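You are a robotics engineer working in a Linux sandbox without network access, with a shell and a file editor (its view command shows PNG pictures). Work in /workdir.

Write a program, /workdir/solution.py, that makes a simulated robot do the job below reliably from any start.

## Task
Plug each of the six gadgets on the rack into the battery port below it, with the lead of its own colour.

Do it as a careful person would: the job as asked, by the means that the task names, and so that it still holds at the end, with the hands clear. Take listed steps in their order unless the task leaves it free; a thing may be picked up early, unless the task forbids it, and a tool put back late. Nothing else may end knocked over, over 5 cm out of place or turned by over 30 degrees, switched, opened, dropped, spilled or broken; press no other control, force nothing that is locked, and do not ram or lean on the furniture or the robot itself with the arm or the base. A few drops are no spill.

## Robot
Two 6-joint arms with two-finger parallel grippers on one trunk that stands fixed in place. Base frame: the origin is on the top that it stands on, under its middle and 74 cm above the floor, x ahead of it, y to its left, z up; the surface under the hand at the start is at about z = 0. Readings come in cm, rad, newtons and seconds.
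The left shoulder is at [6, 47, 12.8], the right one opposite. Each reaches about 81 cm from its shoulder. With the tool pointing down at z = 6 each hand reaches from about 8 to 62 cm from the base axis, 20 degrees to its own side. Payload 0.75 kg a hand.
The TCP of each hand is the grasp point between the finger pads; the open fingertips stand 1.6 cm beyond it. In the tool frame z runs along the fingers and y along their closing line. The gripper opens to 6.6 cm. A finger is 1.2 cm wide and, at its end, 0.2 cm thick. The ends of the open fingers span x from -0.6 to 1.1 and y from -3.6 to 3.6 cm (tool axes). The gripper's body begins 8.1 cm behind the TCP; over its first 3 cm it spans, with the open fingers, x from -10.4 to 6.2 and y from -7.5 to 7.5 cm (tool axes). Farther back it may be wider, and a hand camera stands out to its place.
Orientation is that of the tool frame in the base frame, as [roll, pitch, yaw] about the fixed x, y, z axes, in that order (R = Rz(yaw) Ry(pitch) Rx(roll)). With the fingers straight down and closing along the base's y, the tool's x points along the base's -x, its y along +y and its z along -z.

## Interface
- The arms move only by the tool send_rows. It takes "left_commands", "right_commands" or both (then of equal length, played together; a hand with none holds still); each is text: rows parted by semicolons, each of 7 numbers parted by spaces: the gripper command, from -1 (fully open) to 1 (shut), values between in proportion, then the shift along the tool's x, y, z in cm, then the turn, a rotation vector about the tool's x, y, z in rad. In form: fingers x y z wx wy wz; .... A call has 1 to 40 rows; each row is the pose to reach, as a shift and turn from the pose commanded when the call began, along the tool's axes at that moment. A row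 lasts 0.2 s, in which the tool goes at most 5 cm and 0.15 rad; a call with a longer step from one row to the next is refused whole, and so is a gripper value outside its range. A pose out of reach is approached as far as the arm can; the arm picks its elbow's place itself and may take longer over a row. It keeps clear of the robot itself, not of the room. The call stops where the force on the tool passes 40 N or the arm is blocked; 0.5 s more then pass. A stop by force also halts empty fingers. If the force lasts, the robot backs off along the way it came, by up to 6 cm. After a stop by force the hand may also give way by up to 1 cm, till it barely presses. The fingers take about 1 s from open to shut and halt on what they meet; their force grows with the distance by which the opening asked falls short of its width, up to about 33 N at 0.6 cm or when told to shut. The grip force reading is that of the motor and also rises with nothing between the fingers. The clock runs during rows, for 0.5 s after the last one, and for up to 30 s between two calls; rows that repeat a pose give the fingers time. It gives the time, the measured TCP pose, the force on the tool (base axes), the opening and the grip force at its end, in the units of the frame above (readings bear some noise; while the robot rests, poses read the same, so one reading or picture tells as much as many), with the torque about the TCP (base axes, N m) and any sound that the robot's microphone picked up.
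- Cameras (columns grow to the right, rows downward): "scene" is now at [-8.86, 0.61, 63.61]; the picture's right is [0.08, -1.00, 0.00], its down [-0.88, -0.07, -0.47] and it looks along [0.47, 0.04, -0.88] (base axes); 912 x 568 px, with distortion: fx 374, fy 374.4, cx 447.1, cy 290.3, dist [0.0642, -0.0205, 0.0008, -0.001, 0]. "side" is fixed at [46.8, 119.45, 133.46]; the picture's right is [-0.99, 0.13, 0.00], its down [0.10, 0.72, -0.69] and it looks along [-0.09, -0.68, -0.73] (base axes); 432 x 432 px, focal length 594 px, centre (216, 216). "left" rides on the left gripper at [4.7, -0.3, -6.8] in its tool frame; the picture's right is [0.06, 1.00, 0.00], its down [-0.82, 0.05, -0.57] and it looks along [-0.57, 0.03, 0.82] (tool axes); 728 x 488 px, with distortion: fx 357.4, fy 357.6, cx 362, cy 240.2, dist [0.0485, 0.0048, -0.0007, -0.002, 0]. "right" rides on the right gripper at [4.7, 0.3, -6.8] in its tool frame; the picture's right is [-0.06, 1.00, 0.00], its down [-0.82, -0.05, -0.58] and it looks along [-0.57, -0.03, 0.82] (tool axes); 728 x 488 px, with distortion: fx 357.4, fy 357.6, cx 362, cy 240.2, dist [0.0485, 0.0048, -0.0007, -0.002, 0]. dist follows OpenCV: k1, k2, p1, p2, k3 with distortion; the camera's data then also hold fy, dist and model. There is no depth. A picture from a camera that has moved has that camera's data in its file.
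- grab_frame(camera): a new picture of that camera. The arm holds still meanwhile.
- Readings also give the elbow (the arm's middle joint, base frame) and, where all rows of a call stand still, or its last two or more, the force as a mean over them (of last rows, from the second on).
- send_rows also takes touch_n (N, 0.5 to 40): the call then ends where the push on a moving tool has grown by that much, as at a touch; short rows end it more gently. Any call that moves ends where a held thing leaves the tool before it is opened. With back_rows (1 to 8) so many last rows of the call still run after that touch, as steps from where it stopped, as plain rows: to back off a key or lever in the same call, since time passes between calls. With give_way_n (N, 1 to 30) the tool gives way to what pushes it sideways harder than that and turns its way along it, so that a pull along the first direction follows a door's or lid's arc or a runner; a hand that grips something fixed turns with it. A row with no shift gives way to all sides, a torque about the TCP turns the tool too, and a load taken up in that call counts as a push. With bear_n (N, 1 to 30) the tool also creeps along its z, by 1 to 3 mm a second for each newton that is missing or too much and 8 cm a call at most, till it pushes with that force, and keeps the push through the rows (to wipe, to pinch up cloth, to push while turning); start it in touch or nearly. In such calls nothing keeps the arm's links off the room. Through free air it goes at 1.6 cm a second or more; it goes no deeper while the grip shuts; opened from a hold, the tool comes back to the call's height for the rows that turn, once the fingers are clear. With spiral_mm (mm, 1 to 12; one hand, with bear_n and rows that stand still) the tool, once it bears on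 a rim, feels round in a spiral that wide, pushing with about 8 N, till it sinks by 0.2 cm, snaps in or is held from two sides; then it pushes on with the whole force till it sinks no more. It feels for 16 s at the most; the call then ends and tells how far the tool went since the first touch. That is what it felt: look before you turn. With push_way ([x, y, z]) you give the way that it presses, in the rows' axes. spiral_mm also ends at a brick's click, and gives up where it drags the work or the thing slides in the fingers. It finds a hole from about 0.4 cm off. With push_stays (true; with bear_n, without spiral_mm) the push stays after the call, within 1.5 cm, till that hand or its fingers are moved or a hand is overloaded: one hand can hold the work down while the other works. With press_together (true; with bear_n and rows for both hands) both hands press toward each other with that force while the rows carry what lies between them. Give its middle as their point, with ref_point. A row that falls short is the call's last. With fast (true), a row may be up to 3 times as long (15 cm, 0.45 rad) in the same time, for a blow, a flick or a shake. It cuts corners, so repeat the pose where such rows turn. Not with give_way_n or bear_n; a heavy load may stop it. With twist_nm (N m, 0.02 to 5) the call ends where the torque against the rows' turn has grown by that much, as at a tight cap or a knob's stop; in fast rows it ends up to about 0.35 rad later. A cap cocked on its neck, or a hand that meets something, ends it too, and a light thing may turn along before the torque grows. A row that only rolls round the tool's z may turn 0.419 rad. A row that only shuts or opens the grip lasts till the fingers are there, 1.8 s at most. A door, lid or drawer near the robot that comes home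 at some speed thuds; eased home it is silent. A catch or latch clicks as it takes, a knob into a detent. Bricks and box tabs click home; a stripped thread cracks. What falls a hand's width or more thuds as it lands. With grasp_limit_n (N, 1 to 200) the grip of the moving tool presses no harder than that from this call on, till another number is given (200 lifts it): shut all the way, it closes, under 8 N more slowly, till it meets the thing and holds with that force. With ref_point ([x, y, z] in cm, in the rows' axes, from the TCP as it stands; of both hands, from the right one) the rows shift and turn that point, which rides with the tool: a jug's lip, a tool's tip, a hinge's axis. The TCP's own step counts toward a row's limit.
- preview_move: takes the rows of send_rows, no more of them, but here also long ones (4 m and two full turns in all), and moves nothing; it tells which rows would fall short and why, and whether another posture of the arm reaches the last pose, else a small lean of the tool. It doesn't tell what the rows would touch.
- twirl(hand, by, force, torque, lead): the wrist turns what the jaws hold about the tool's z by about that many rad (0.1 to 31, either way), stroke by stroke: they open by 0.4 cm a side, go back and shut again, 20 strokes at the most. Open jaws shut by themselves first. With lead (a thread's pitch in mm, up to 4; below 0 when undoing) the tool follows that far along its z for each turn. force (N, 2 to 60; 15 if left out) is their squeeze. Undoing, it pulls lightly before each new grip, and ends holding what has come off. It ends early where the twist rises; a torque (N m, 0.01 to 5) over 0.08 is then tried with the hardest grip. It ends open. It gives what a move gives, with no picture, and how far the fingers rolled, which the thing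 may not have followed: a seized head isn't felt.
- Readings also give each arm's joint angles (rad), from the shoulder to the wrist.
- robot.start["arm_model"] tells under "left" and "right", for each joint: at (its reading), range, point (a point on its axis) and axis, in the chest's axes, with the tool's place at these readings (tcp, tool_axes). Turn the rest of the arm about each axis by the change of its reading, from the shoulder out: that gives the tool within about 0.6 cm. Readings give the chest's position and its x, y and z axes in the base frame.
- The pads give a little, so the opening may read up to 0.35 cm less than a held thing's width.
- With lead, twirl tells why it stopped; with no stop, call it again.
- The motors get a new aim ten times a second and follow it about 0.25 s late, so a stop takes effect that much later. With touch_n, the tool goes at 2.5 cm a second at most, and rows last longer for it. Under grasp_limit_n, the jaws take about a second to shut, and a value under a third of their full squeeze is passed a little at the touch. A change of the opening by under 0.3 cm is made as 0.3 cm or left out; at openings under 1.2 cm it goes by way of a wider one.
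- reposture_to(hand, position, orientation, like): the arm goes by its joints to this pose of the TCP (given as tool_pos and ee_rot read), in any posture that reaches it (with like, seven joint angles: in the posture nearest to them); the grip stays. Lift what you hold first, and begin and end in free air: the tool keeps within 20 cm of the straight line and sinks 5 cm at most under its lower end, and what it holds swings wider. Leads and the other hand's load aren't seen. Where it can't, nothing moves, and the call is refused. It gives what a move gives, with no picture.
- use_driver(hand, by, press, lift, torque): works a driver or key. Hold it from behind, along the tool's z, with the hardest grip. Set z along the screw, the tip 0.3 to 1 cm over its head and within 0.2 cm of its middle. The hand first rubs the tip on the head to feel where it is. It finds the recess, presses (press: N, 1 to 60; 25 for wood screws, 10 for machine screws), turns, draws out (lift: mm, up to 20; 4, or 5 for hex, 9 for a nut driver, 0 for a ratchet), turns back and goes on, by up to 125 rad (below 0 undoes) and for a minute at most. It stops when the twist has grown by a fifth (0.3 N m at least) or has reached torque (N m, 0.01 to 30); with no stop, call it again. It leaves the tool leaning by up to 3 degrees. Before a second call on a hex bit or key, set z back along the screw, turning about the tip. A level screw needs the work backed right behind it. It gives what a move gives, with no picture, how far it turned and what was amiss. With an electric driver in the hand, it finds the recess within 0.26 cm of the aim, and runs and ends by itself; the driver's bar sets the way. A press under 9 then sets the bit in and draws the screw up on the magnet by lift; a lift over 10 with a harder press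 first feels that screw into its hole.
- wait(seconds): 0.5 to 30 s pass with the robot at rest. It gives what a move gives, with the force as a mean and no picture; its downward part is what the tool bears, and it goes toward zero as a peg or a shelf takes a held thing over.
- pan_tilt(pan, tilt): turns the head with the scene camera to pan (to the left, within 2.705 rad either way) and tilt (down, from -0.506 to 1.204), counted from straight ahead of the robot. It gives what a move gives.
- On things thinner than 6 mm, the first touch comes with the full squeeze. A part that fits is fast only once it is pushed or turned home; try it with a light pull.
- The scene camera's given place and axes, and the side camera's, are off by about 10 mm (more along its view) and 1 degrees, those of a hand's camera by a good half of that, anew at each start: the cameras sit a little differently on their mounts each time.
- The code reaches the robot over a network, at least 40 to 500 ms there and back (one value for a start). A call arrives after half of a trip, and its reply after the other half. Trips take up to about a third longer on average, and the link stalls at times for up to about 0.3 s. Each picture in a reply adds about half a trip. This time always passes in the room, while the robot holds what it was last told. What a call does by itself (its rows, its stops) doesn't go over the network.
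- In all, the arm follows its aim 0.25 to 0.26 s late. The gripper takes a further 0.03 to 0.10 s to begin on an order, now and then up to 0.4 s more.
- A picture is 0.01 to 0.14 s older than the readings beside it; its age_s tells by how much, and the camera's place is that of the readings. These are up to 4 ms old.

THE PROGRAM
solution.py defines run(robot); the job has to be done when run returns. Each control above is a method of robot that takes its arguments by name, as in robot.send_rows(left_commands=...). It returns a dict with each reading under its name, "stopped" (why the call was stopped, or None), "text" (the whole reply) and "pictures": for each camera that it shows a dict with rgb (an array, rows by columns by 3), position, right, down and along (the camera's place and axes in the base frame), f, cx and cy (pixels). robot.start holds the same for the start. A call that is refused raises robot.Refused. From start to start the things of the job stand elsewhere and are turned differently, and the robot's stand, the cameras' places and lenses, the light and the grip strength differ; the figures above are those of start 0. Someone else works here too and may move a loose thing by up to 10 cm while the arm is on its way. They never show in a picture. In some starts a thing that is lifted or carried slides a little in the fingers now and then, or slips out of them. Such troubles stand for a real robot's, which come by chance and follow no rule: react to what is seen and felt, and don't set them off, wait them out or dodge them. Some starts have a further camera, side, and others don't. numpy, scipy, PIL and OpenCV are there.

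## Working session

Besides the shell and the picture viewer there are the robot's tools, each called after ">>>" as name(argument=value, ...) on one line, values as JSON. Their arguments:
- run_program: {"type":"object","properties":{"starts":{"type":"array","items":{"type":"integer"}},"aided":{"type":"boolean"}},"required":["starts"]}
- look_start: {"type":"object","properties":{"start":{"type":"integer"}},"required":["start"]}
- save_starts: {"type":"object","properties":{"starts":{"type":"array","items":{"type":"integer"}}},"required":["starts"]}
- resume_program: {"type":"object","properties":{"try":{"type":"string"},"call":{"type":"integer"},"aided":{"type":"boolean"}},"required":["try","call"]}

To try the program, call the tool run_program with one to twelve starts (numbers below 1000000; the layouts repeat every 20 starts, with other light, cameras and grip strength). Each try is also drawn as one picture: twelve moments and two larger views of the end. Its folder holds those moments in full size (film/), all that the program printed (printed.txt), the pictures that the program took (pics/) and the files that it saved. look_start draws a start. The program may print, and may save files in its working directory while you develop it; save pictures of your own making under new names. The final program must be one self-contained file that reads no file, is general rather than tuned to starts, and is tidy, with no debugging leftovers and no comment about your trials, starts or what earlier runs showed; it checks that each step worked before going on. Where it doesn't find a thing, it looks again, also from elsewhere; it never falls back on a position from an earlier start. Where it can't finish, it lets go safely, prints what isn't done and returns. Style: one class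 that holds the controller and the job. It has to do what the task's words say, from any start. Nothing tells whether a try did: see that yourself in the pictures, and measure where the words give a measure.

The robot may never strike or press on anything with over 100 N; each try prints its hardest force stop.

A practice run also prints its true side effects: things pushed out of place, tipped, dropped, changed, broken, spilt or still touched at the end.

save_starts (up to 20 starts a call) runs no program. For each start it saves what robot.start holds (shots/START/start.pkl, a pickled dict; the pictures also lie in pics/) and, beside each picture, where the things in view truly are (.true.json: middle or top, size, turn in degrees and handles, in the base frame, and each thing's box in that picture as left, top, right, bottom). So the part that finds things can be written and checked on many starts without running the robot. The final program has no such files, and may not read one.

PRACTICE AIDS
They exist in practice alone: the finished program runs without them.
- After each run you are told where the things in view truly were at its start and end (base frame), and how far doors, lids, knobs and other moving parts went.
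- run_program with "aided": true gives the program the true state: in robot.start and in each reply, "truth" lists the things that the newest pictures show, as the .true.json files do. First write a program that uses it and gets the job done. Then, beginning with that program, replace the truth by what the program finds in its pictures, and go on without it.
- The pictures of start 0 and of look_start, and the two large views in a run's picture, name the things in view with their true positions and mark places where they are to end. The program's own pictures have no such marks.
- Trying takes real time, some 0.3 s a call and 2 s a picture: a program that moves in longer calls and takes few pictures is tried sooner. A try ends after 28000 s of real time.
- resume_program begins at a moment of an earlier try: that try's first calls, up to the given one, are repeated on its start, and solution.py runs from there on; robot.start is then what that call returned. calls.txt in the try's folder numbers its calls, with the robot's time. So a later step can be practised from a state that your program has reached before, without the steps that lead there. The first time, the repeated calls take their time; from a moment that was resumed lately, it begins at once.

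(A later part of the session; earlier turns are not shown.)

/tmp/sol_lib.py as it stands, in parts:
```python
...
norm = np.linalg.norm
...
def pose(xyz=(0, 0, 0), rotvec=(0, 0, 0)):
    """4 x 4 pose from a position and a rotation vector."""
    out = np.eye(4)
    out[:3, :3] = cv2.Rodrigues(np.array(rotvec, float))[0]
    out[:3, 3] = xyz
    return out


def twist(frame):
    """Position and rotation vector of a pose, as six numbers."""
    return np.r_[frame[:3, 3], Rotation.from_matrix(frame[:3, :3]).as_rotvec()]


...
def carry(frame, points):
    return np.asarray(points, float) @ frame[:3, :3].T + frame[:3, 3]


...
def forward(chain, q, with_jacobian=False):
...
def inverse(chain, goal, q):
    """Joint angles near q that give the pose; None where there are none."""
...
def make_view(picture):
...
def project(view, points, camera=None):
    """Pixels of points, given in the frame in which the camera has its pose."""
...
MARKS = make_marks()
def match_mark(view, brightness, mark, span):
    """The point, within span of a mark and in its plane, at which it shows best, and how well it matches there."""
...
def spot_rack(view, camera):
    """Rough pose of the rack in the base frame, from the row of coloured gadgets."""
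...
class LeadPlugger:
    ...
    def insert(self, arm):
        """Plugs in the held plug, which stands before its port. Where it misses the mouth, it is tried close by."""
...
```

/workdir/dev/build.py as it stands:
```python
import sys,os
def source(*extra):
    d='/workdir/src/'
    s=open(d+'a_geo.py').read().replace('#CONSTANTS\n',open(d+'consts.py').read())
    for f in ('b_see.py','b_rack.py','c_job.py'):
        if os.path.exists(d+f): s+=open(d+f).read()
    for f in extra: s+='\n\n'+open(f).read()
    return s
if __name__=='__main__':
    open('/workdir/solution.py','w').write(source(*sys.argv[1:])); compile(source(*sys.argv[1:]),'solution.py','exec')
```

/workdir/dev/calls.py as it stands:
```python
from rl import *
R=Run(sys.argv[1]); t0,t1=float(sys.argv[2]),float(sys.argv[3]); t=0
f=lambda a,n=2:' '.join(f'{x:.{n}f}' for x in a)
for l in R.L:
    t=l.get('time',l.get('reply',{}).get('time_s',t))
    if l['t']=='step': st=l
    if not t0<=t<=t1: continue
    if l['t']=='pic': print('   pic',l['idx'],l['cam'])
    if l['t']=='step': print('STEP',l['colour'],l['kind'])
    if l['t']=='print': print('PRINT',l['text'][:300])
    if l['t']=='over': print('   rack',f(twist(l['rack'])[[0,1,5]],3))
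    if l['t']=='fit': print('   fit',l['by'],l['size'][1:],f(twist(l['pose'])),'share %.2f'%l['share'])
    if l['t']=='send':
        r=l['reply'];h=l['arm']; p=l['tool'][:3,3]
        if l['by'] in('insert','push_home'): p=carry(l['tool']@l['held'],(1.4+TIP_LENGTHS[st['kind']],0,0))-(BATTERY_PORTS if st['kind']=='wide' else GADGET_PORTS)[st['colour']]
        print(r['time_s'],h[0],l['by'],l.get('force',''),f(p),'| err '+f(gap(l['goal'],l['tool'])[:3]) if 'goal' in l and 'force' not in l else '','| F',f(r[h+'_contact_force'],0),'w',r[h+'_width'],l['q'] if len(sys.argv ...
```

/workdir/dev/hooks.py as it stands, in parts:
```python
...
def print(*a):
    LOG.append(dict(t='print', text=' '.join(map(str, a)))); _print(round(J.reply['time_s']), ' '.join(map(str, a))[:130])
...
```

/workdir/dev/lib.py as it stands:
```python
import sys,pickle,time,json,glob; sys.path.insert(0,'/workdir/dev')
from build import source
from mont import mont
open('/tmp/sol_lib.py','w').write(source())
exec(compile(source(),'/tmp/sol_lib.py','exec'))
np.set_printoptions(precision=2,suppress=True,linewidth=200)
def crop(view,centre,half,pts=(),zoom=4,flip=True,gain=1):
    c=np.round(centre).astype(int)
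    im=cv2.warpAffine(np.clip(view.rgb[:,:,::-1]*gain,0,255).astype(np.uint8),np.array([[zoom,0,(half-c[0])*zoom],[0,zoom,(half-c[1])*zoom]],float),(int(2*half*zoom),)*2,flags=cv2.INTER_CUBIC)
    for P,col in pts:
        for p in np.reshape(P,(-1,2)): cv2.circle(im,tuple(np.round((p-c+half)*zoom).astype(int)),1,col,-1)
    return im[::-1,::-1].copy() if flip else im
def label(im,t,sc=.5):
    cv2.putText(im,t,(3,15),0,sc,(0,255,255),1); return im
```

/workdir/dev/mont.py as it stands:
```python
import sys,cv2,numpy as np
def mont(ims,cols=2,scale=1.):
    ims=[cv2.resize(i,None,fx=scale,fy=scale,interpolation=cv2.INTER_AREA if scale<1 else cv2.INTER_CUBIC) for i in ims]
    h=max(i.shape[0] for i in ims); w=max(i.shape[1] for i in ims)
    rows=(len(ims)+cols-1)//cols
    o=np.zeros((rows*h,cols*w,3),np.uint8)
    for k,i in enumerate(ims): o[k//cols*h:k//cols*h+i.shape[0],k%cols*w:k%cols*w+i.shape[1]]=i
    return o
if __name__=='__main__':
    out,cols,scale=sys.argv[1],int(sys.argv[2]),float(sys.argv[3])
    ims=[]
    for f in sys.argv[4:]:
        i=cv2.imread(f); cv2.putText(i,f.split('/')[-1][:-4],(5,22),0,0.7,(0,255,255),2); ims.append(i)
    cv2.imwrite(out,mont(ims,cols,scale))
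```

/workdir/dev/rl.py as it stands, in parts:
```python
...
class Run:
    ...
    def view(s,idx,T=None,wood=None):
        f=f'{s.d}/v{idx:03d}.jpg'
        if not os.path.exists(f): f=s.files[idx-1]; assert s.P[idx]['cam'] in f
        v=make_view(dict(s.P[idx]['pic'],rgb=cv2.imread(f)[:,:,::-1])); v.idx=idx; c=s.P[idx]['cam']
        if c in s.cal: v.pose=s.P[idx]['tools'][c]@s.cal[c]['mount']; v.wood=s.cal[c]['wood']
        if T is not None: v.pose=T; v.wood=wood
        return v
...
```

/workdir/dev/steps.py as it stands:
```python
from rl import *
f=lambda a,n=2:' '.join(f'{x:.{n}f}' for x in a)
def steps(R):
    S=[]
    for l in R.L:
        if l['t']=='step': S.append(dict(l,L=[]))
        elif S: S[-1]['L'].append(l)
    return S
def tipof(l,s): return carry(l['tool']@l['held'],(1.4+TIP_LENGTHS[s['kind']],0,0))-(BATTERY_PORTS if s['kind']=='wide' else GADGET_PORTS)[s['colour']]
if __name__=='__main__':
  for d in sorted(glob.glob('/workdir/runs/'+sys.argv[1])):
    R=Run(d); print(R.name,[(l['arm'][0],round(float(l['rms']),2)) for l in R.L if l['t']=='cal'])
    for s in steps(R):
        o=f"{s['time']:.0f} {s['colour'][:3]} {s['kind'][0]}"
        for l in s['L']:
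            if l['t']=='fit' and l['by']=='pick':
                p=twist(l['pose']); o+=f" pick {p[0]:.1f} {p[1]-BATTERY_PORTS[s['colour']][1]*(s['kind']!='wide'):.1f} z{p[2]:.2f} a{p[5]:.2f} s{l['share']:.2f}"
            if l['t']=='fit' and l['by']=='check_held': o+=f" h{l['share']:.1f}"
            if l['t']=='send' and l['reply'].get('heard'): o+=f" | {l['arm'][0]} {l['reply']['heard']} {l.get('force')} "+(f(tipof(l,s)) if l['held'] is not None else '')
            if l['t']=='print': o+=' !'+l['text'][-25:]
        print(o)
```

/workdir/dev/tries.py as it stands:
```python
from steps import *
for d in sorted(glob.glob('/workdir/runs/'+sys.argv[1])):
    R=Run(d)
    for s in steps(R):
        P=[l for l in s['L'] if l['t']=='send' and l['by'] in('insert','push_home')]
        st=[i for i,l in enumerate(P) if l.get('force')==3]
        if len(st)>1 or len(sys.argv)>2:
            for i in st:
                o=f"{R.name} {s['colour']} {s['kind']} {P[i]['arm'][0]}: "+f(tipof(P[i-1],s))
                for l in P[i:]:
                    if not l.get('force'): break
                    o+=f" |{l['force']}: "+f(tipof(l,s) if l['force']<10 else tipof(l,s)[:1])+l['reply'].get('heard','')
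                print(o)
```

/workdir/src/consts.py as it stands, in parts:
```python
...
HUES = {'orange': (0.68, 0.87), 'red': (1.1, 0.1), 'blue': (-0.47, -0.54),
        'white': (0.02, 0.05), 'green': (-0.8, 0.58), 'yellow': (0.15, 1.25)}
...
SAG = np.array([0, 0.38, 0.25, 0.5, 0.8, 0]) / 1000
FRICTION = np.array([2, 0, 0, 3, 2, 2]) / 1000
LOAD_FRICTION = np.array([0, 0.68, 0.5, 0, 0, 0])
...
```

>>> run_program(starts=[31,26,21,35,37,39], aided=true)

```text
start 31: the program ran to its end; ended at 867 s after 480 calls; force stops 0; side effects: charge blue lead is still touched; picture: runs/013_start31/film.png
truly, at the start (base frame, cm): orange lead middle [26.1, 24.1, 0.9]; orange wide plug middle [39.9, 24.0, 1.2], turned -95.0 degrees; orange round plug middle [32.1, 21.9, 1.2], turned -95.0 degrees; red lead middle [29.8, -41.0, 0.9]; red wide plug middle [43.5, -39.7, 1.2], turned -89.0 degrees; red narrow plug middle [35.8, -42.7, 1.2], turned -89.0 degrees; blue lead middle [27.1, 36.3, 0.9]; blue wide plug middle [40.9, 36.2, 1.2], turned -95.0 degrees; blue narrow plug middle [33.0, 34.0, 1.2], turned -95.0 degrees; white lead middle [29.9, -47.1, 0.9]; white wide plug middle [43.6, -45.8, 1.2], turned -89.0 degrees; white narrow plug middle [35.9, -48.8, 1.2], turned -89.0 degrees; green lead middle [26.6, 30.3, 0.9]; green wide plug middle [40.4, 30.1, 1.2], turned -95.0 degrees; green narrow plug middle [32.5, 28.0, 1.2], turned -95.0 degrees; yellow lead middle [29.7, -35.0, 0.9]
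truly, at the end (base frame, cm): orange lead middle [18.6, 9.9, 4.3]; orange wide plug middle [25.2, 12.8, 3.0], turned -94.0 degrees; orange round plug middle [29.1, 12.4, 8.9], turned -91.0 degrees; red lead middle [18.1, 3.8, 3.7]; red wide plug middle [24.7, 6.5, 3.0], turned -98.0 degrees; red narrow plug middle [28.5, 6.0, 7.9], turned -90.0 degrees; blue lead middle [7.6, 1.1, 2.0]; blue wide plug middle [17.9, -5.9, 0.9], turned -18.0 degrees; blue narrow plug middle [11.9, -4.9, 1.0], turned -49.0 degrees; white lead middle [17.2, -11.1, 3.8]; white wide plug middle [23.8, -8.3, 3.0], turned -98.0 degrees; white narrow plug middle [27.4, -8.9, 8.1], turned -90.0 degrees; green lead middle [16.5, -18.0, 3.7]; green wide plug middle [23.2, -15.6, 3.0], turned -98.0 degrees; green narrow plug middle [26.9, -16.2, 7.9], turned -88.0 degrees; yellow lead middle [16.0, -25.4, 4.2]
489 white wide plug: its port is not where it was
528 white wide plug: its port is not where it was
686 blue wide plug: its port is not where it was
708 blue wide plug: the fingers shut to 1.09 cm on it
725 blue wide plug: it is not to be seen
866 Not plugged in: blue wide plug, blue narrow plug

start 26: the program ran to its end; ended at 1002 s after 581 calls; force stops 2, the hardest at 50 N; side effects: none; picture: runs/013_start26/film.png
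truly, at the start (base frame, cm): orange lead middle [25.8, 39.7, 0.9]; orange wide plug middle [39.6, 39.4, 1.2], turned -96.0 degrees; orange round plug middle [31.8, 37.4, 1.2], turned -96.0 degrees; red lead middle [27.6, -26.4, 0.9]; red wide plug middle [41.4, -25.9, 1.2], turned -92.0 degrees; red narrow plug middle [33.5, -28.4, 1.2], turned -92.0 degrees; blue lead middle [27.1, 51.9, 0.9]; blue wide plug middle [40.8, 51.5, 1.2], turned -96.0 degrees; blue narrow plug middle [32.9, 49.5, 1.2], turned -96.0 degrees; white lead middle [27.4, -32.5, 0.9]; white wide plug middle [41.1, -32.0, 1.2], turned -92.0 degrees; white narrow plug middle [33.3, -34.5, 1.2], turned -92.0 degrees; green lead middle [26.5, 45.8, 0.9]; green wide plug middle [40.2, 45.5, 1.2], turned -96.0 degrees; green narrow plug middle [32.2, 43.5, 1.2], turned -96.0 degrees; yellow lead middle [27.9, -20.4, 0.9]
truly, at the end (base frame, cm): orange lead middle [6.5, 19.2, 0.4]; orange wide plug middle [16.8, 19.8, 0.8], turned -118.0 degrees; orange round plug middle [15.3, 17.3, 0.6], turned -82.0 degrees; red lead middle [21.7, 15.2, 3.8]; red wide plug middle [27.9, 19.0, 3.0], turned -86.0 degrees; red narrow plug middle [31.5, 19.2, 7.9], turned -82.0 degrees; blue lead middle [22.5, 7.7, 4.0]; blue wide plug middle [28.7, 11.5, 3.0], turned -86.0 degrees; blue narrow plug middle [32.3, 11.6, 7.9], turned -82.0 degrees; white lead middle [23.6, 0.2, 4.0]; white wide plug middle [29.4, 4.2, 3.0], turned -86.0 degrees; white narrow plug middle [33.0, 4.4, 8.1], turned -82.0 degrees; green lead middle [24.2, -6.8, 3.4]; green wide plug middle [30.1, -3.0, 3.0], turned -86.0 degrees; green narrow plug middle [33.8, -2.8, 7.9], turned -81.0 degrees; yellow lead middle [16.7, -6.8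, 0.7]
258 yellow wide plug: it does not go in
278 yellow wide plug: it is not to be seen
295 yellow wide plug: it is not to be seen
595 white narrow plug: it does not go in
954 orange wide plug: it does not go in
976 orange wide plug: stopped in row 4 (left hand): the force on the tool passed its limit at 50 N (the readings are from after the st
996 orange wide plug: stopped in row 3 (left hand): the force on the tool passed its limit at 43 N (the readings are from after the st
1002 Not plugged in: orange wide plug, orange round plug, yellow wide plug, yellow round plug

start 21: the program ran to its end; ended at 678 s after 386 calls; force stops 0; side effects: none; picture: runs/013_start21/film.png
truly, at the start (base frame, cm): orange lead middle [25.0, 34.4, 0.9]; orange wide plug middle [38.7, 33.4, 1.2], turned -99.0 degrees; orange round plug middle [30.8, 31.8, 1.2], turned -99.0 degrees; red lead middle [25.8, -32.0, 0.9]; red wide plug middle [39.5, -30.3, 1.2], turned -87.0 degrees; red narrow plug middle [31.9, -33.4, 1.2], turned -87.0 degrees; blue lead middle [26.8, 46.5, 0.9]; blue wide plug middle [40.6, 45.5, 1.2], turned -99.0 degrees; blue narrow plug middle [32.5, 43.9, 1.2], turned -99.0 degrees; white lead middle [26.1, -38.0, 0.9]; white wide plug middle [39.8, -36.4, 1.2], turned -87.0 degrees; white narrow plug middle [32.2, -39.5, 1.2], turned -87.0 degrees; green lead middle [25.9, 40.5, 0.9]; green wide plug middle [39.6, 39.4, 1.2], turned -99.0 degrees; green narrow plug middle [31.6, 37.8, 1.2], turned -99.0 degrees; yellow lead middle [25.5, -25.9, 0.9]
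truly, at the end (base frame, cm): orange lead middle [23.2, 18.2, 4.4]; orange wide plug middle [29.9, 21.2, 3.0], turned -90.0 degrees; orange round plug middle [33.6, 21.1, 8.9], turned -89.0 degrees; red lead middle [23.2, 12.0, 3.6]; red wide plug middle [29.9, 14.9, 3.0], turned -92.0 degrees; red narrow plug middle [33.6, 14.6, 7.9], turned -87.0 degrees; blue lead middle [15.9, 7.7, 0.7]; blue wide plug middle [29.9, 7.2, 3.0], turned -91.0 degrees; blue narrow plug middle [20.4, 3.7, 0.6], turned -95.0 degrees; white lead middle [23.4, -3.0, 4.1]; white wide plug middle [29.8, 0.1, 3.0], turned -95.0 degrees; white narrow plug middle [33.6, -0.2, 8.1], turned -89.0 degrees; green lead middle [23.6, -10.2, 3.3]; green wide plug middle [29.9, -7.4, 3.0], turned -91.0 degrees; green narrow plug middle [33.6, -7.5, 7.9], turned -89.0 degrees; yellow lead middle [23.4, -17.7, 4.1]
504 blue narrow plug: its port is not where it was
529 blue narrow plug: its port is not where it was
555 blue narrow plug: its port is not where it was
678 Not plugged in: blue narrow plug

start 35: the program ran to its end; ended at 656 s after 367 calls; force stops 0; side effects: none; picture: runs/013_start35/film.png
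truly, at the start (base frame, cm): orange lead middle [26.9, 18.5, 0.9]; orange wide plug middle [40.6, 19.4, 1.2], turned -91.0 degrees; orange round plug middle [33.0, 16.7, 1.2], turned -91.0 degrees; red lead middle [26.0, -47.1, 0.9]; red wide plug middle [39.7, -46.5, 1.2], turned -92.0 degrees; red narrow plug middle [31.9, -49.0, 1.2], turned -92.0 degrees; blue lead middle [27.0, 30.7, 0.9]; blue wide plug middle [40.8, 31.6, 1.2], turned -91.0 degrees; blue narrow plug middle [33.0, 28.9, 1.2], turned -91.0 degrees; white lead middle [25.7, -53.1, 0.9]; white wide plug middle [39.5, -52.6, 1.2], turned -92.0 degrees; white narrow plug middle [31.7, -55.1, 1.2], turned -92.0 degrees; green lead middle [27.0, 24.7, 0.9]; green wide plug middle [40.7, 25.5, 1.2], turned -91.0 degrees; green narrow plug middle [32.9, 22.8, 1.2], turned -91.0 degrees; yellow lead middle [26.2, -41.0, 0.9]
truly, at the end (base frame, cm): orange lead middle [23.2, 5.6, 4.4]; orange wide plug middle [30.0, 7.8, 3.0], turned -97.0 degrees; orange round plug middle [33.9, 7.4, 8.9], turned -96.0 degrees; red lead middle [22.5, -0.8, 3.7]; red wide plug middle [29.3, 1.4, 3.0], turned -99.0 degrees; red narrow plug middle [33.0, 1.0, 7.9], turned -93.0 degrees; blue lead middle [21.7, -8.1, 3.6]; blue wide plug middle [28.6, -6.2, 3.0], turned -97.0 degrees; blue narrow plug middle [32.2, -6.7, 7.9], turned -95.0 degrees; white lead middle [21.0, -15.6, 4.0]; white wide plug middle [27.8, -13.4, 3.0], turned -97.0 degrees; white narrow plug middle [31.5, -14.0, 8.1], turned -94.0 degrees; green lead middle [20.7, -23.0, 3.1]; green wide plug middle [27.0, -20.7, 3.0], turned -97.0 degrees; green narrow plug middle [30.7, -21.2, 7.9], turned -95.0 degrees; yellow lead middle [19.5,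 -30.1, 4.2]
656 All six gadgets are plugged in.

start 37: the program ran to its end; ended at 1340 s after 766 calls; force stops 1, the hardest at 45 N; side effects: none; picture: runs/013_start37/film.png
truly, at the start (base frame, cm): orange lead middle [33.6, 23.1, 0.9]; orange wide plug middle [47.4, 23.0, 1.2], turned -95.0 degrees; orange round plug middle [39.6, 20.8, 1.2], turned -95.0 degrees; red lead middle [34.0, -41.0, 0.9]; red wide plug middle [47.7, -39.6, 1.2], turned -89.0 degrees; red narrow plug middle [40.0, -42.6, 1.2], turned -89.0 degrees; blue lead middle [34.7, 35.3, 0.9]; blue wide plug middle [48.4, 35.1, 1.2], turned -95.0 degrees; blue narrow plug middle [40.5, 33.0, 1.2], turned -95.0 degrees; white lead middle [34.1, -47.1, 0.9]; white wide plug middle [47.8, -45.7, 1.2], turned -89.0 degrees; white narrow plug middle [40.1, -48.7, 1.2], turned -89.0 degrees; green lead middle [34.2, 29.2, 0.9]; green wide plug middle [47.9, 29.1, 1.2], turned -95.0 degrees; green narrow plug middle [40.0, 26.9, 1.2], turned -95.0 degrees; yellow lead middle [33.8, -35.0, 0.9]
truly, at the end (base frame, cm): orange lead middle [30.1, 8.4, 4.1]; orange wide plug middle [37.0, 10.5, 3.0], turned -98.0 degrees; orange round plug middle [40.8, 10.0, 8.8], turned -96.0 degrees; red lead middle [22.0, 5.2, 0.7]; red wide plug middle [36.2, 4.3, 3.0], turned -101.0 degrees; red narrow plug middle [25.1, -1.3, 0.6], turned -109.0 degrees; blue lead middle [21.0, -3.7, 0.8]; blue wide plug middle [35.5, -3.5, 3.0], turned -96.0 degrees; blue narrow plug middle [24.6, -8.9, 0.6], turned -98.0 degrees; white lead middle [28.0, -13.4, 4.0]; white wide plug middle [34.7, -10.7, 3.0], turned -98.0 degrees; white narrow plug middle [38.3, -11.4, 8.1], turned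 -91.0 degrees; green lead middle [19.8, -17.6, 0.8]; green wide plug middle [33.9, -17.9, 3.0], turned -100.0 degrees; green narrow plug middle [23.8, -23.0, 0.6], turned -101.0 degrees; yellow lead middle [26.3, -27.6, 4.2]
262 yellow wide plug: it does not go in
351 yellow wide plug: stopped in row 4 (right hand): the force on the tool passed its limit at 45 N (the readings are from after the s
565 green narrow plug: its port is not where it was
589 green narrow plug: its port is not where it was
613 green narrow plug: its port is not where it was
815 blue narrow plug: its port is not where it was
841 blue narrow plug: its port is not where it was
866 blue narrow plug: its port is not where it was
971 red narrow plug: it does not go in
1103 red narrow plug: it does not go in
1125 red narrow plug: the fingers shut to 1.43 cm on it
1281 orange round plug: it does not go in
1340 Not plugged in: red narrow plug, blue narrow plug, green narrow plug

start 39: the program ran to its end; ended at 1111 s after 635 calls; force stops 1, the hardest at 40 N; side effects: none; picture: runs/013_start39/film.png
truly, at the start (base frame, cm): orange lead middle [34.6, 23.7, 0.9]; orange wide plug middle [48.4, 24.9, 1.2], turned -89.0 degrees; orange round plug middle [40.8, 22.0, 1.2], turned -89.0 degrees; red lead middle [35.5, -41.4, 0.9]; red wide plug middle [49.3, -40.6, 1.2], turned -91.0 degrees; red narrow plug middle [41.5, -43.3, 1.2], turned -91.0 degrees; blue lead middle [34.5, 35.9, 0.9]; blue wide plug middle [48.2, 37.1, 1.2], turned -89.0 degrees; blue narrow plug middle [40.5, 34.2, 1.2], turned -89.0 degrees; white lead middle [35.4, -47.5, 0.9]; white wide plug middle [49.1, -46.7, 1.2], turned -91.0 degrees; white narrow plug middle [41.4, -49.4,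 1.2], turned -91.0 degrees; green lead middle [34.6, 29.8, 0.9]; green wide plug middle [48.3, 31.0, 1.2], turned -89.0 degrees; green narrow plug middle [40.6, 28.1, 1.2], turned -89.0 degrees; yellow lead middle [35.7, -35.3, 0.9]
truly, at the end (base frame, cm): orange lead middle [22.6, 11.4, 4.4]; orange wide plug middle [29.0, 14.5, 3.0], turned -88.0 degrees; orange round plug middle [33.0, 14.7, 8.9], turned -87.0 degrees; red lead middle [23.2, 4.5, 3.7]; red wide plug middle [29.6, 8.1, 3.0], turned -88.0 degrees; red narrow plug middle [33.2, 8.0, 7.9], turned -81.0 degrees; blue lead middle [16.2, 0.8, 0.6]; blue wide plug middle [30.0, 0.5, 3.0], turned -88.0 degrees; blue narrow plug middle [18.9, -7.7, 0.6], turned -134.0 degrees; white lead middle [24.3, -10.7, 4.0]; white wide plug middle [30.5, -6.8, 3.0], turned -87.0 degrees; white narrow plug middle [34.0, -6.9, 8.1], turned -81.0 degrees; green lead middle [17.7, -15.1, 0.7]; green wide plug middle [31.0, -14.1, 3.0], turned -87.0 degrees; green narrow plug middle [23.3, -20.1, 0.6], turned -101.0 degrees; yellow lead middle [25.0, -24.7, 4.1]
253 yellow wide plug: it does not go in
463 green narrow plug: its port is not where it was
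486 green narrow plug: its port is not where it was
509 green narrow plug: its port is not where it was
680 blue narrow plug: its port is not where it was
705 blue narrow plug: its port is not where it was
730 blue narrow plug: its port is not where it was
943 orange wide plug: it does not go in
1016 orange wide plug: stopped in row 3 (left hand): the force on the tool passed its limit at 40 N (the readings are from after the st
1110 Not plugged in: blue narrow plug, green narrow plug
```

```bash
cd /workdir && python3 dev/tries.py '013_start26' | cut -c5-200 | sed 's/ |/|/g' | head -24; python3 dev/tries.py '013_start39' | cut -c5-200 | sed 's/ |/|/g'| head -7
```

```text
26 yellow wide r: -0.03 0.13 0.01|3: 0.08 0.07 0.05|7: 0.23 0.05 0.09|11: 0.25|14: 0.34|17: 0.37|20: 0.78|23: 0.88|26: 2.45
26 yellow wide r: 0.14 -0.18 0.16|3: 1.21 -0.59 0.41|7: 3.43 -1.25 0.95
26 yellow wide r: 0.24 -0.02 -0.17|3: 1.35 -0.40 -0.08|7: 3.65 -1.21 0.33
26 yellow wide r: 0.32 0.18 0.05|3: 1.46 -0.24 0.22|7: 3.66 -1.00 0.68
26 yellow wide r: 0.20 -0.41 -0.02|3: 1.18 -0.84 0.15|7: 3.48 -1.51 0.73
26 white narrow l: -0.00 0.24 -0.32|3: 0.09 0.57 -1.11|7: 0.79 0.93 -1.37|11: 0.80|14: 0.80|17: 0.80|20: 0.77|23: 0.92|26: 0.91
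26 white narrow l: 0.29 -0.24 0.86|3: 0.89 0.01 1.30|7: 0.91 -0.09 1.37|11: 0.92|14: 0.92|17: 0.97|20: 9.53
26 white narrow l: 0.10 0.02 -0.05|3: 0.25 -0.04 0.27|7: 0.27 -0.09 0.63|11: 0.27
26 white narrow l: 0.30 0.28 0.16|3: 0.27 0.05 0.54|7: 0.29 0.08 0.90|11: 0.29
26 white narrow l: 0.26 -0.68 0.21|3: 0.27 -0.60 0.46|7: 0.28 -0.57 0.49|11: 0.29
26 blue narrow l: 0.30 -0.35 0.00|3: 0.36 -0.43 0.06|7: 0.38 -0.38 -0.04|11: 0.39
26 blue narrow l: 0.37 -0.45 0.19|3: 0.37 -0.42 0.21|7: 0.37 -0.41 0.21|11: 0.35
26 blue narrow l: 0.26 -0.36 -0.23|3: 0.40 -0.31 -0.27|7: 0.58 -0.28 -0.26|11: 0.99snap
26 red narrow l: 0.27 -0.27 0.05|3: 0.37 -0.17 0.02|7: 0.38 -0.17 0.06|11: 0.38
26 red narrow l: 0.32 -0.12 0.14|3: 0.31 -0.07 0.15|7: 0.33 -0.05 0.15|11: 0.33
26 red narrow l: 0.27 -0.17 -0.22|3: 0.41 -0.13 -0.23|7: 0.59 -0.20 -0.24|11: 0.98snap
26 orange wide l: 0.09 -0.15 -0.03|3: 0.18 -0.13 -0.06|7: 0.33 -0.17 -0.03|11: 0.39|14: 0.54|17: 0.86|20: 2.60
26 orange wide l: 0.20 -0.22 0.15|3: 0.66 0.06 0.39|7: 1.39 0.39 0.40|11: 1.41|14: 1.41|17: 1.63|20: 1.73
26 orange wide l: 0.10 -0.21 -0.26|3: 0.60 0.05 -0.23|7: 1.71 0.44 -0.10|11: 2.06
26 orange wide l: 0.23 0.10 0.07|3: 0.92 0.36 0.19|7: 1.64 0.57 0.24|11: 1.65|14: 2.03
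26 orange wide l: 0.19 -0.48 0.05|3: 0.74 -0.23 0.20|7: 1.69 0.09 0.36|11: 1.69|14: 1.70|17: 1.83
39 yellow wide r: 0.10 0.07 -0.03|3: 0.15 0.08 -0.05|7: 0.15 0.10 -0.07|11: 0.17
39 yellow wide r: 0.06 0.02 0.07|3: 0.18 0.01 0.10|7: 0.23 0.04 0.07|11: 0.24
39 yellow wide r: -0.09 0.12 -0.43|3: -0.06 0.19 -0.51|7: -0.06 0.20 -0.55|11: -0.05
39 yellow wide r: -0.07 0.33 -0.19|3: -0.07 0.29 -0.31|7: -0.06 0.33 -0.35|11: -0.04
39 yellow wide r: -0.06 -0.22 -0.11|3: -0.06 -0.21 -0.16|7: -0.05 -0.19 -0.19|11: -0.05
39 red narrow l: 0.25 -0.24 -0.21|3: 0.28 -0.22 -0.22|7: 0.26 -0.17 -0.33|11: 0.26
39 red narrow l: 0.23 0.11 0.03|3: 0.24 0.02 -0.02|7: 0.23 0.02 0.10|11: 0.24
```

```bash
cd /workdir && python3 - <<'E'
import sys; sys.path.insert(0,'/workdir/dev')
from steps import *
ims=[]
for d in sorted(glob.glob('/workdir/runs/013*')):
    R=Run(d); seen=set()
    for s in steps(R):
        if any(l['t']=='print' and 'port is not' in l['text'] for l in s['L']) and s['colour'] not in seen:
            seen.add(s['colour'])
            idx=[l for l in s['L'] if l['t']=='pic'][-1]['idx']; v=R.view(idx); k=list(HUES).index(s['colour'])*3+(s['kind']=='wide'); m=MARKS[k]
            t=' '.join('%.2f'%match_mark(v,v.rgb.max(2),m_,.4)[1] for m_ in MARKS[k:k+1+(s['kind']=='wide')])
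            ims.append(label(crop(v,project(v,m.at),70,[(project(v,m.at),(255,0,255))],2,gain=1.3),R.name+' '+t))
cv2.imwrite('/tmp/m.png',mont(ims,4))
E
```

```text
(no output)
```

View /tmp/m.png

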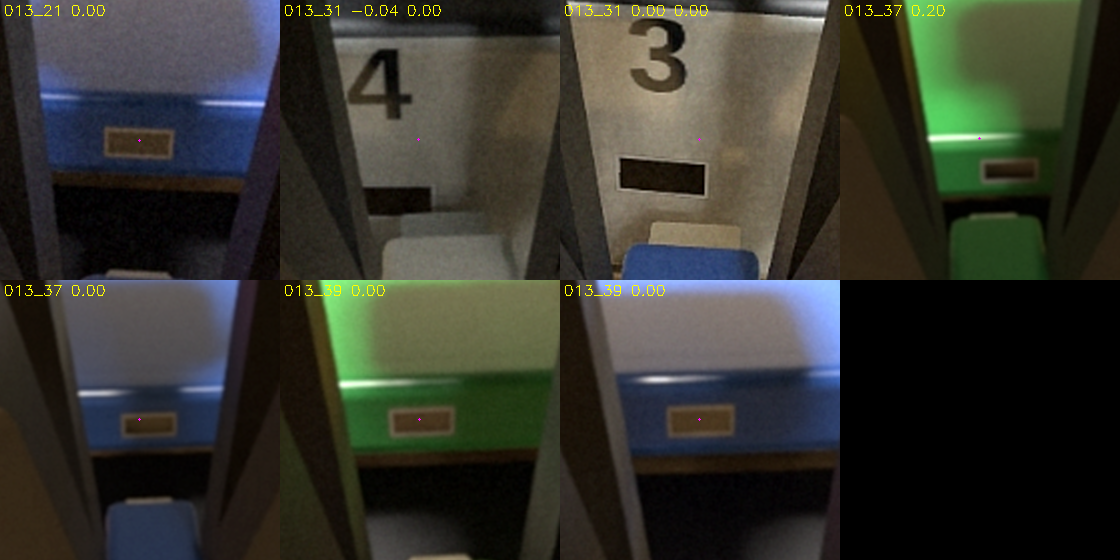

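```bash
cd /workdir && cat > dev/snaps.py <<'E'
from steps import *
for d in sorted(glob.glob('/workdir/runs/'+sys.argv[1])):
    R=Run(d); o=R.name
    for s in steps(R):
        P=[l for l in s['L'] if l['t']=='send' and l.get('force')]
        n=sum(l['force']==min(x['force'] for x in P) for l in P)
        sn=[l for l in s['L'] if l['t']=='send' and 'snap' in l['reply'].get('heard','')]
        o+=f" {s['colour'][0]}{s['kind'][0]}:"+(str(sn[0].get('force')) if sn else '-')+(f'x{n}' if n>1 else '')
    print(o); last=None
    for l in R.L:
        if l['t']=='over' and (last is None or np.abs(last-l['rack']).max()>.01): last=l['rack']; print('    rack',R.P[l['idx']]['time'],f(twist(last)[[0,1,5]]),end='')
    print()
E
python3 dev/snaps.py '013*'; python3 dev/tries.py '013_start31' all | cut -c5-200 | sed 's/ |/|/g' | head -6;python3 dev/tries.py '013_start37' all | cut -c5-200 | sed 's/ |/|/g' | head -8; python3 dev/calls.py 013_start39 150 190 | cut -c1-110
```

```text
013_21 rw:14 yw:14 yr:11 gw:17 gn:14 ww:17 wn:11 bw:20 bn:- bn:- bn:- rn:14 ow:17 or:11
    rack 53.0 31.47 2.03 0.01
013_26 rw:17 yw:-x5 yw:- yw:- gw:17 gn:11 ww:17 wn:-x5 wn:11 bw:23 bn:11x3 rn:11x3 ow:-x5 ow:- ow:-
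    rack 52.6 28.93 7.52 0.04    rack 265.0 31.43 5.81 0.15    rack 962.3 32.53 6.41 0.12
013_31 rw:20 yw:23x2 yr:14 gw:14x3 gn:17x3 ww:- ww:- ww:17 wn:11x3 bw:- bw:- bw:- rn:11 ow:14x2 or:14
    rack 54.5 26.23 -6.55 -0.08    rack 258.3 25.44 -6.81 -0.02    rack 457.8 27.64 -7.12 -0.01    rack 536.7 25.44 -6.80 -0.03    rack 654.0 27.64 -7.12 -0.01
013_35 yw:14 yr:20 gw:14 gn:17 ww:20 wn:14 bw:14 bn:11 rw:17 rn:14 ow:17 or:14
    rack 53.8 30.05 -10.11 -0.11
013_37 rw:17 yw:-x5 yw:Nonex2 yw:17 yr:17 gw:3x2 gn:- gn:- gn:- ww:23 wn:14 bw:14 bn:- bn:- bn:- rn:-x5 rn:-x5 rn:- ow:17 or:-x5 or:20
    rack 53.9 37.99 -7.24 0.04    rack 269.7 39.09 -8.04 0.08    rack 360.0 36.70 -8.54 0.00    rack 574.2 35.80 -8.94 -0.03    rack 1290.5 38.10 -7.64 -0.13
013_39 rw:20 yw:-x5 yw:20 yr:23 gw:17 gn:- gn:- gn:- ww:20 wn:14 bw:17 bn:- bn:- bn:- rn:14x3 ow:-x5 ow:- ow:14 or:14
    rack 52.6 32.28 -5.39 0.06    rack 952.3 34.18 -2.97 -0.05    rack 1025.5 31.38 -2.59 0.05
31 red wide l: 0.08 -0.07 -0.04|3: 0.14 -0.08 -0.04|7: 0.26 -0.06 -0.03|11: 0.34|14: 0.38|17: 0.41|20: 0.77snap
31 yellow wide r: 0.03 -0.02 -0.22|3: 0.18 0.05 -0.25|7: 0.23 0.04 -0.42|11: 0.24
31 yellow wide r: 0.01 -0.06 -0.02|3: 0.15 0.01 -0.07|7: 0.23 0.00 -0.09|11: 0.41|14: 0.45|17: 0.49|20: 0.61|23: 0.92snap
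31 yellow round r: 0.29 0.11 -0.23|3: 0.36 0.15 -0.30|7: 0.41 0.11 -0.31|11: 0.77|14: 1.15snap
31 green wide r: 0.12 0.22 -0.01|3: 0.39 0.36 -0.04|7: 0.53 0.35 -0.07|11: 0.62|14: 0.74|17: 0.76|20: 0.81|23: 0.82|26: 0.81
31 green wide r: 0.16 0.49 0.33|3: 0.19 0.58 0.46|7: 0.20 0.62 0.53|11: 0.22
37 red wide l: -0.01 -0.01 -0.10|3: 0.13 0.04 -0.09|7: 0.19 0.10 -0.09|11: 0.36|14: 0.63|17: 0.74snap
37 yellow wide r: -0.09 -0.16 -0.09|3: -0.09 -0.15 -0.12|7: -0.07 -0.14 -0.12|11: -0.07
37 yellow wide r: -0.01 0.05 0.11|3: 0.08 -0.04 0.14|7: 0.22 -0.01 0.15|11: 0.40|14: 0.43|17: 0.48|20: 0.73|23: 1.37|26: 3.45
37 yellow wide r: 0.24 -0.01 -0.18|3: 0.70 -0.42 -0.13|7: 1.87 -0.86 0.32
37 yellow wide r: 0.21 0.36 -0.01|3: 0.81 0.06 0.22|7: 2.01 -0.37 0.59
37 yellow wide r: 0.13 -0.34 -0.06|3: 0.62 -0.56 0.07|7: 1.69 -0.97 0.48|11: 2.66
37 yellow wide r: 0.19 -0.15 0.03|3: 0.28 -0.28 0.02|7: 0.38 -0.24 0.05|11: 0.45|14: 0.62|17: 0.90|20: 1.88
37 yellow wide r: -0.37 -0.06 -0.37|3: -0.34 -0.08 -0.37|7: -0.33 -0.09 -0.37|11: -0.14|14: 0.03|17: 0.78|20: 1.80
   pic 27 scene
   rack 32.282 -5.387 0.056
153.7 r hover  14.14 -29.40 12.38 | err -0.37 -0.00 -0.27 | F 2 0 3 w 6.59   
   pic 28 right
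   fit hover (1.7, 1.2) 15.15 -29.00 1.43 -0.00 0.00 -0.07 share 0.76
   fit hover (1.3, 1.2) 15.10 -28.92 1.51 0.00 0.00 0.07 share 0.41
156.0 r pick  14.47 -29.68 4.76 | err -0.22 -0.17 -0.28 | F 2 0 3 w 3.0   
   pic 29 right
   fit pick (1.7, 1.2) 15.22 -28.97 1.17 -0.01 0.02 -0.08 share 0.97
157.5 r pick  14.83 -29.28 3.04 | err -0.33 -0.07 -0.30 | F -6 -2 1 w 3.0   
158.4 r pick  15.05 -29.07 2.67 | err -0.11 0.14 -0.17 | F -7 -2 1 w 3.0   
159.6 r pick  15.24 -29.08 2.75  | F -8 -2 1 w 1.65   
161.0 r pick  14.58 -29.32 5.59 | err -0.07 0.15 -0.09 | F 2 1 -5 w 1.65   
   pic 30 right
   fit check_held (1.7, 1.2) 14.68 -29.10 3.98 0.14 0.02 -0.07 share 0.94
168.2 r lift_lead  -5.35 -28.98 43.48 | err -0.23 0.11 -0.14 | F 4 1 5 w 1.62   
171.3 r lay_lead  -4.70 -19.97 43.28 | err -0.08 0.02 -0.34 | F -4 -4 -10 w 1.62   
179.0 r lay_lead  -5.31 -17.66 4.32 | err -0.69 -0.17 -0.30 | F -4 -4 0 w 1.62   
   pic 31 right
   fit check_held (1.7, 1.2) -5.20 -17.67 2.71 -0.01 0.01 0.00 share 0.93
180.5 r insert  -1.13 0.12 -0.04 | err 0.07 0.14 -0.02 | F -4 -4 -0 w 1.62   
181.5 r insert  -0.64 -0.18 -0.18 | err 0.06 -0.15 -0.15 | F -4 -4 1 w 1.62   
182.4 r insert  -0.21 0.05 -0.01 | err 0.10 0.05 0.02 | F -4 -4 0 w 1.62   
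183.4 r insert  0.10 0.07 -0.03 | err -0.05 0.09 -0.01 | F -7 -5 4 w 1.62   
185.6 r push_home 3 0.15 0.08 -0.05  | F -1 1 0 w 1.62   
187.8 r push_home 7 0.15 0.10 -0.07  | F -9 -1 4 w 1.62   
189.9 r push_home 11 0.17 0.10 -0.09  | F -12 -0 5 w 1.62   
```

```bash
cd /workdir && python3 - <<'E'
import sys; sys.path.insert(0,'dev')
from lib import *
ims=[]
for s in range(20):
    st=pickle.load(open(f'shots/{s}/start.pkl','rb'))
    v=make_view(st['pictures']['side']); R=spot_rack(make_view(st['pictures']['scene']),make_view(st['pictures']['scene']).given)
    d=norm(v.pose[:3,3]-R[:3,3]); ims.append((v.f[0]/d,s,v,R))
ims.sort(key=lambda a:-a[0])
cv2.imwrite('/tmp/m.png',mont([label(crop(v,project(v,carry(R,(8,0,18))),160,zoom=2,flip=False),str(s)) for _,s,v,R in ims[:4]],2))
E
```

```text
(no output)
```

View /tmp/m.png

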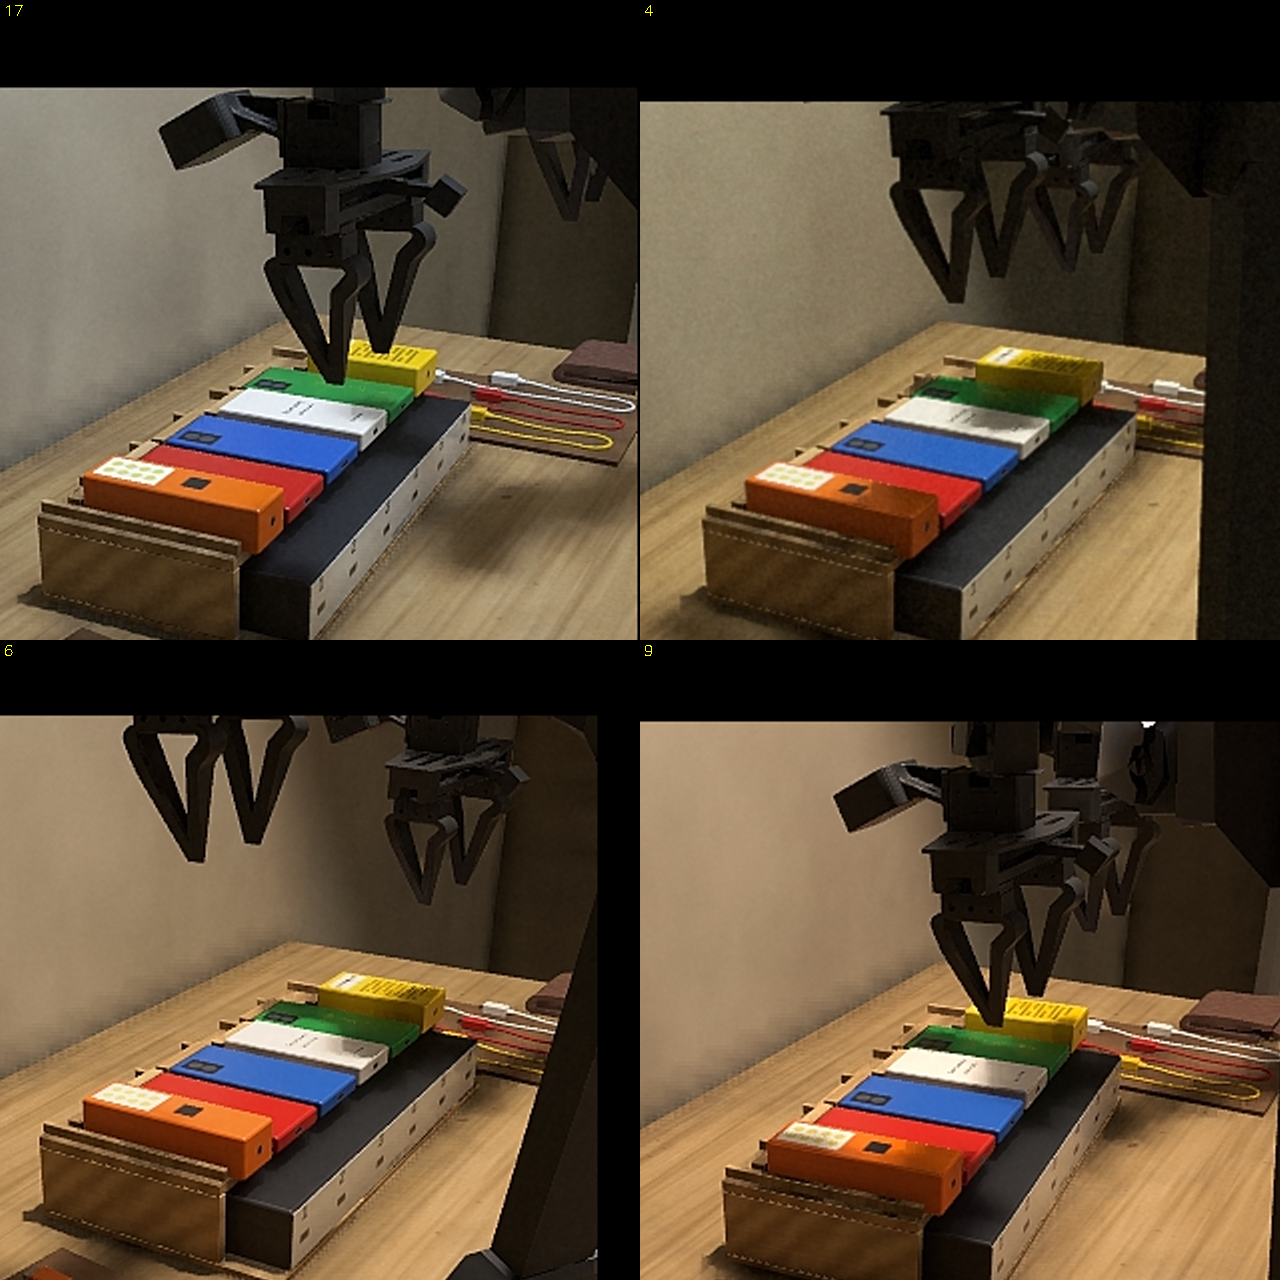

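```bash
cd /workdir
cat > dev/id3.py <<'E'
from steps import *
np.set_printoptions(precision=1)
def data(R,arm):
    ch=R.cal[arm]['chain']; D=[]
    for l in R.L:
        if l['t']=='send' and l['arm']==arm and 'force' not in l and 'goal' in l and l['known'] and not l['reply']['stopped']:
            if l['by']=='insert' and carry(l['goal']@l['held'],(2.2,0,0))[0] % 3.7 < .9 and l['goal'][0,3]%3.7>1: continue
            qs=[inverse(ch,a,l['q']) for a in l['aims']]
            if any(q is None for q in qs): continue
            small=l['by']=='insert' or len(qs)<4
            dq=(l['q']-l['q0']) if small else qs[-1]-qs[0]
            D.append(dict(lag=qs[-1]-l['q'],dq=dq,J=forward(ch,l['q'],True)[1][2],small=small,by=l['by'],q=l['q']))
    return D
if __name__=='__main__':
  for d in sorted(glob.glob('/workdir/runs/'+sys.argv[1])):
    R=Run(d)
    for arm in R.cal:
        D=data(R,arm); o=f'{R.name} {arm[0]} '
        for j in range(6):
            E=[x for x in D if abs(x['dq'][j])>(.002 if x['small'] else .006)]
            y=np.array([x['lag'][j] for x in E])*1000; s=np.sign([x['dq'][j] for x in E]); sag=np.array([x['J'][j] for x in E])*SAG[j]*1000; b=(FRICTION[j]*1000+LOAD_FRICTION[j]*np.abs(sag))*s
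            A=np.c_[sag,b]; w=np.ones(len(y))
            for _ in range(5): c=np.linalg.lstsq(A*w[:,None],y*w,rcond=None)[0]; r=y-A@c; w=1/np.sqrt(1+(r/2)**2)
            o+=f' |{c[0]:.2f} {c[1]:.2f} e {np.median(np.abs(y-sag-b))*1.48:.1f}>{np.median(np.abs(r))*1.48:.1f}'
        print(o)
E
python3 dev/id3.py '013*'; python3 dev/id3.py '009_start0'
```

```text
013_21 l  |0.00 1.92 e 7.5>6.9 |1.21 1.01 e 5.9>4.9 |1.10 2.48 e 9.1>5.1 |1.05 1.04 e 2.6>2.8 |-0.22 2.21 e 6.2>5.9 |0.00 1.66 e 6.2>6.2
013_21 r  |0.00 1.16 e 2.9>2.9 |1.04 1.15 e 3.5>2.9 |0.78 1.56 e 5.1>3.9 |0.60 0.61 e 3.5>2.8 |0.23 2.18 e 4.8>3.9 |0.00 0.91 e 4.7>4.8
013_26 l  |0.00 1.70 e 4.3>3.7 |0.97 1.20 e 5.0>4.1 |1.05 2.19 e 8.1>5.1 |0.58 0.66 e 3.3>3.1 |0.23 1.42 e 7.0>7.0 |0.00 1.37 e 5.6>5.8
013_26 r  |0.00 1.13 e 2.8>3.0 |1.00 1.10 e 3.0>3.0 |1.06 1.70 e 6.9>5.4 |1.43 0.71 e 3.4>2.8 |0.11 1.35 e 6.3>4.5 |0.00 1.35 e 5.1>4.8
013_31 l  |0.00 1.76 e 3.8>2.9 |1.12 0.97 e 4.9>4.1 |0.38 1.67 e 9.1>6.3 |0.81 0.72 e 3.1>3.0 |0.96 2.34 e 6.2>4.7 |0.00 1.25 e 5.9>5.9
013_31 r  |0.00 1.28 e 3.0>3.0 |1.03 1.12 e 4.8>4.6 |1.15 1.56 e 5.9>5.7 |0.72 1.15 e 2.7>2.8 |0.35 1.24 e 5.9>5.7 |0.00 1.61 e 4.6>4.8
013_35 l  |0.00 1.27 e 3.0>2.9 |0.82 1.13 e 6.6>3.6 |2.05 2.29 e 19.2>9.9 |-0.61 1.12 e 3.7>2.8 |-1.27 2.48 e 12.0>9.3 |0.00 1.48 e 5.7>5.3
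013_35 r  |0.00 1.52 e 3.7>2.8 |0.93 1.22 e 4.7>2.8 |1.15 1.67 e 5.4>4.3 |0.68 1.17 e 2.4>2.4 |0.35 1.16 e 4.0>3.8 |0.00 1.61 e 4.8>3.8
013_37 l  |0.00 1.19 e 3.4>3.4 |1.07 1.11 e 4.1>3.7 |0.84 1.51 e 9.4>8.1 |1.57 0.73 e 3.5>3.2 |0.91 1.48 e 4.4>4.6 |0.00 1.02 e 4.6>4.6
013_37 r  |0.00 1.61 e 2.5>2.2 |1.03 1.18 e 3.5>3.4 |0.91 2.03 e 5.9>4.2 |0.99 1.04 e 3.0>3.0 |0.49 1.74 e 4.1>3.6 |0.00 1.32 e 4.4>4.6
013_39 l  |0.00 1.44 e 2.7>2.5 |1.03 1.13 e 4.4>3.7 |0.94 2.40 e 8.7>6.1 |0.74 0.89 e 2.8>2.5 |0.57 1.39 e 5.0>5.1 |0.00 1.27 e 4.2>4.1
013_39 r  |0.00 3.58 e 12.5>9.1 |1.00 1.14 e 5.4>4.8 |2.82 2.53 e 23.1>5.7 |0.50 1.03 e 4.4>3.8 |-0.10 0.49 e 11.7>11.3 |0.00 3.02 e 11.4>11.0
009_0 l  |0.00 1.35 e 1.6>1.7 |1.02 1.05 e 3.3>2.9 |1.09 1.80 e 6.2>3.7 |0.88 1.06 e 2.7>3.1 |0.56 1.88 e 4.7>3.6 |0.00 1.98 e 4.2>3.5
009_0 r  |0.00 1.51 e 2.0>1.7 |0.94 1.12 e 3.5>2.3 |1.17 1.75 e 5.6>2.9 |0.60 0.74 e 3.3>2.5 |0.20 1.31 e 4.5>4.1 |0.00 1.07 e 4.0>3.8
```

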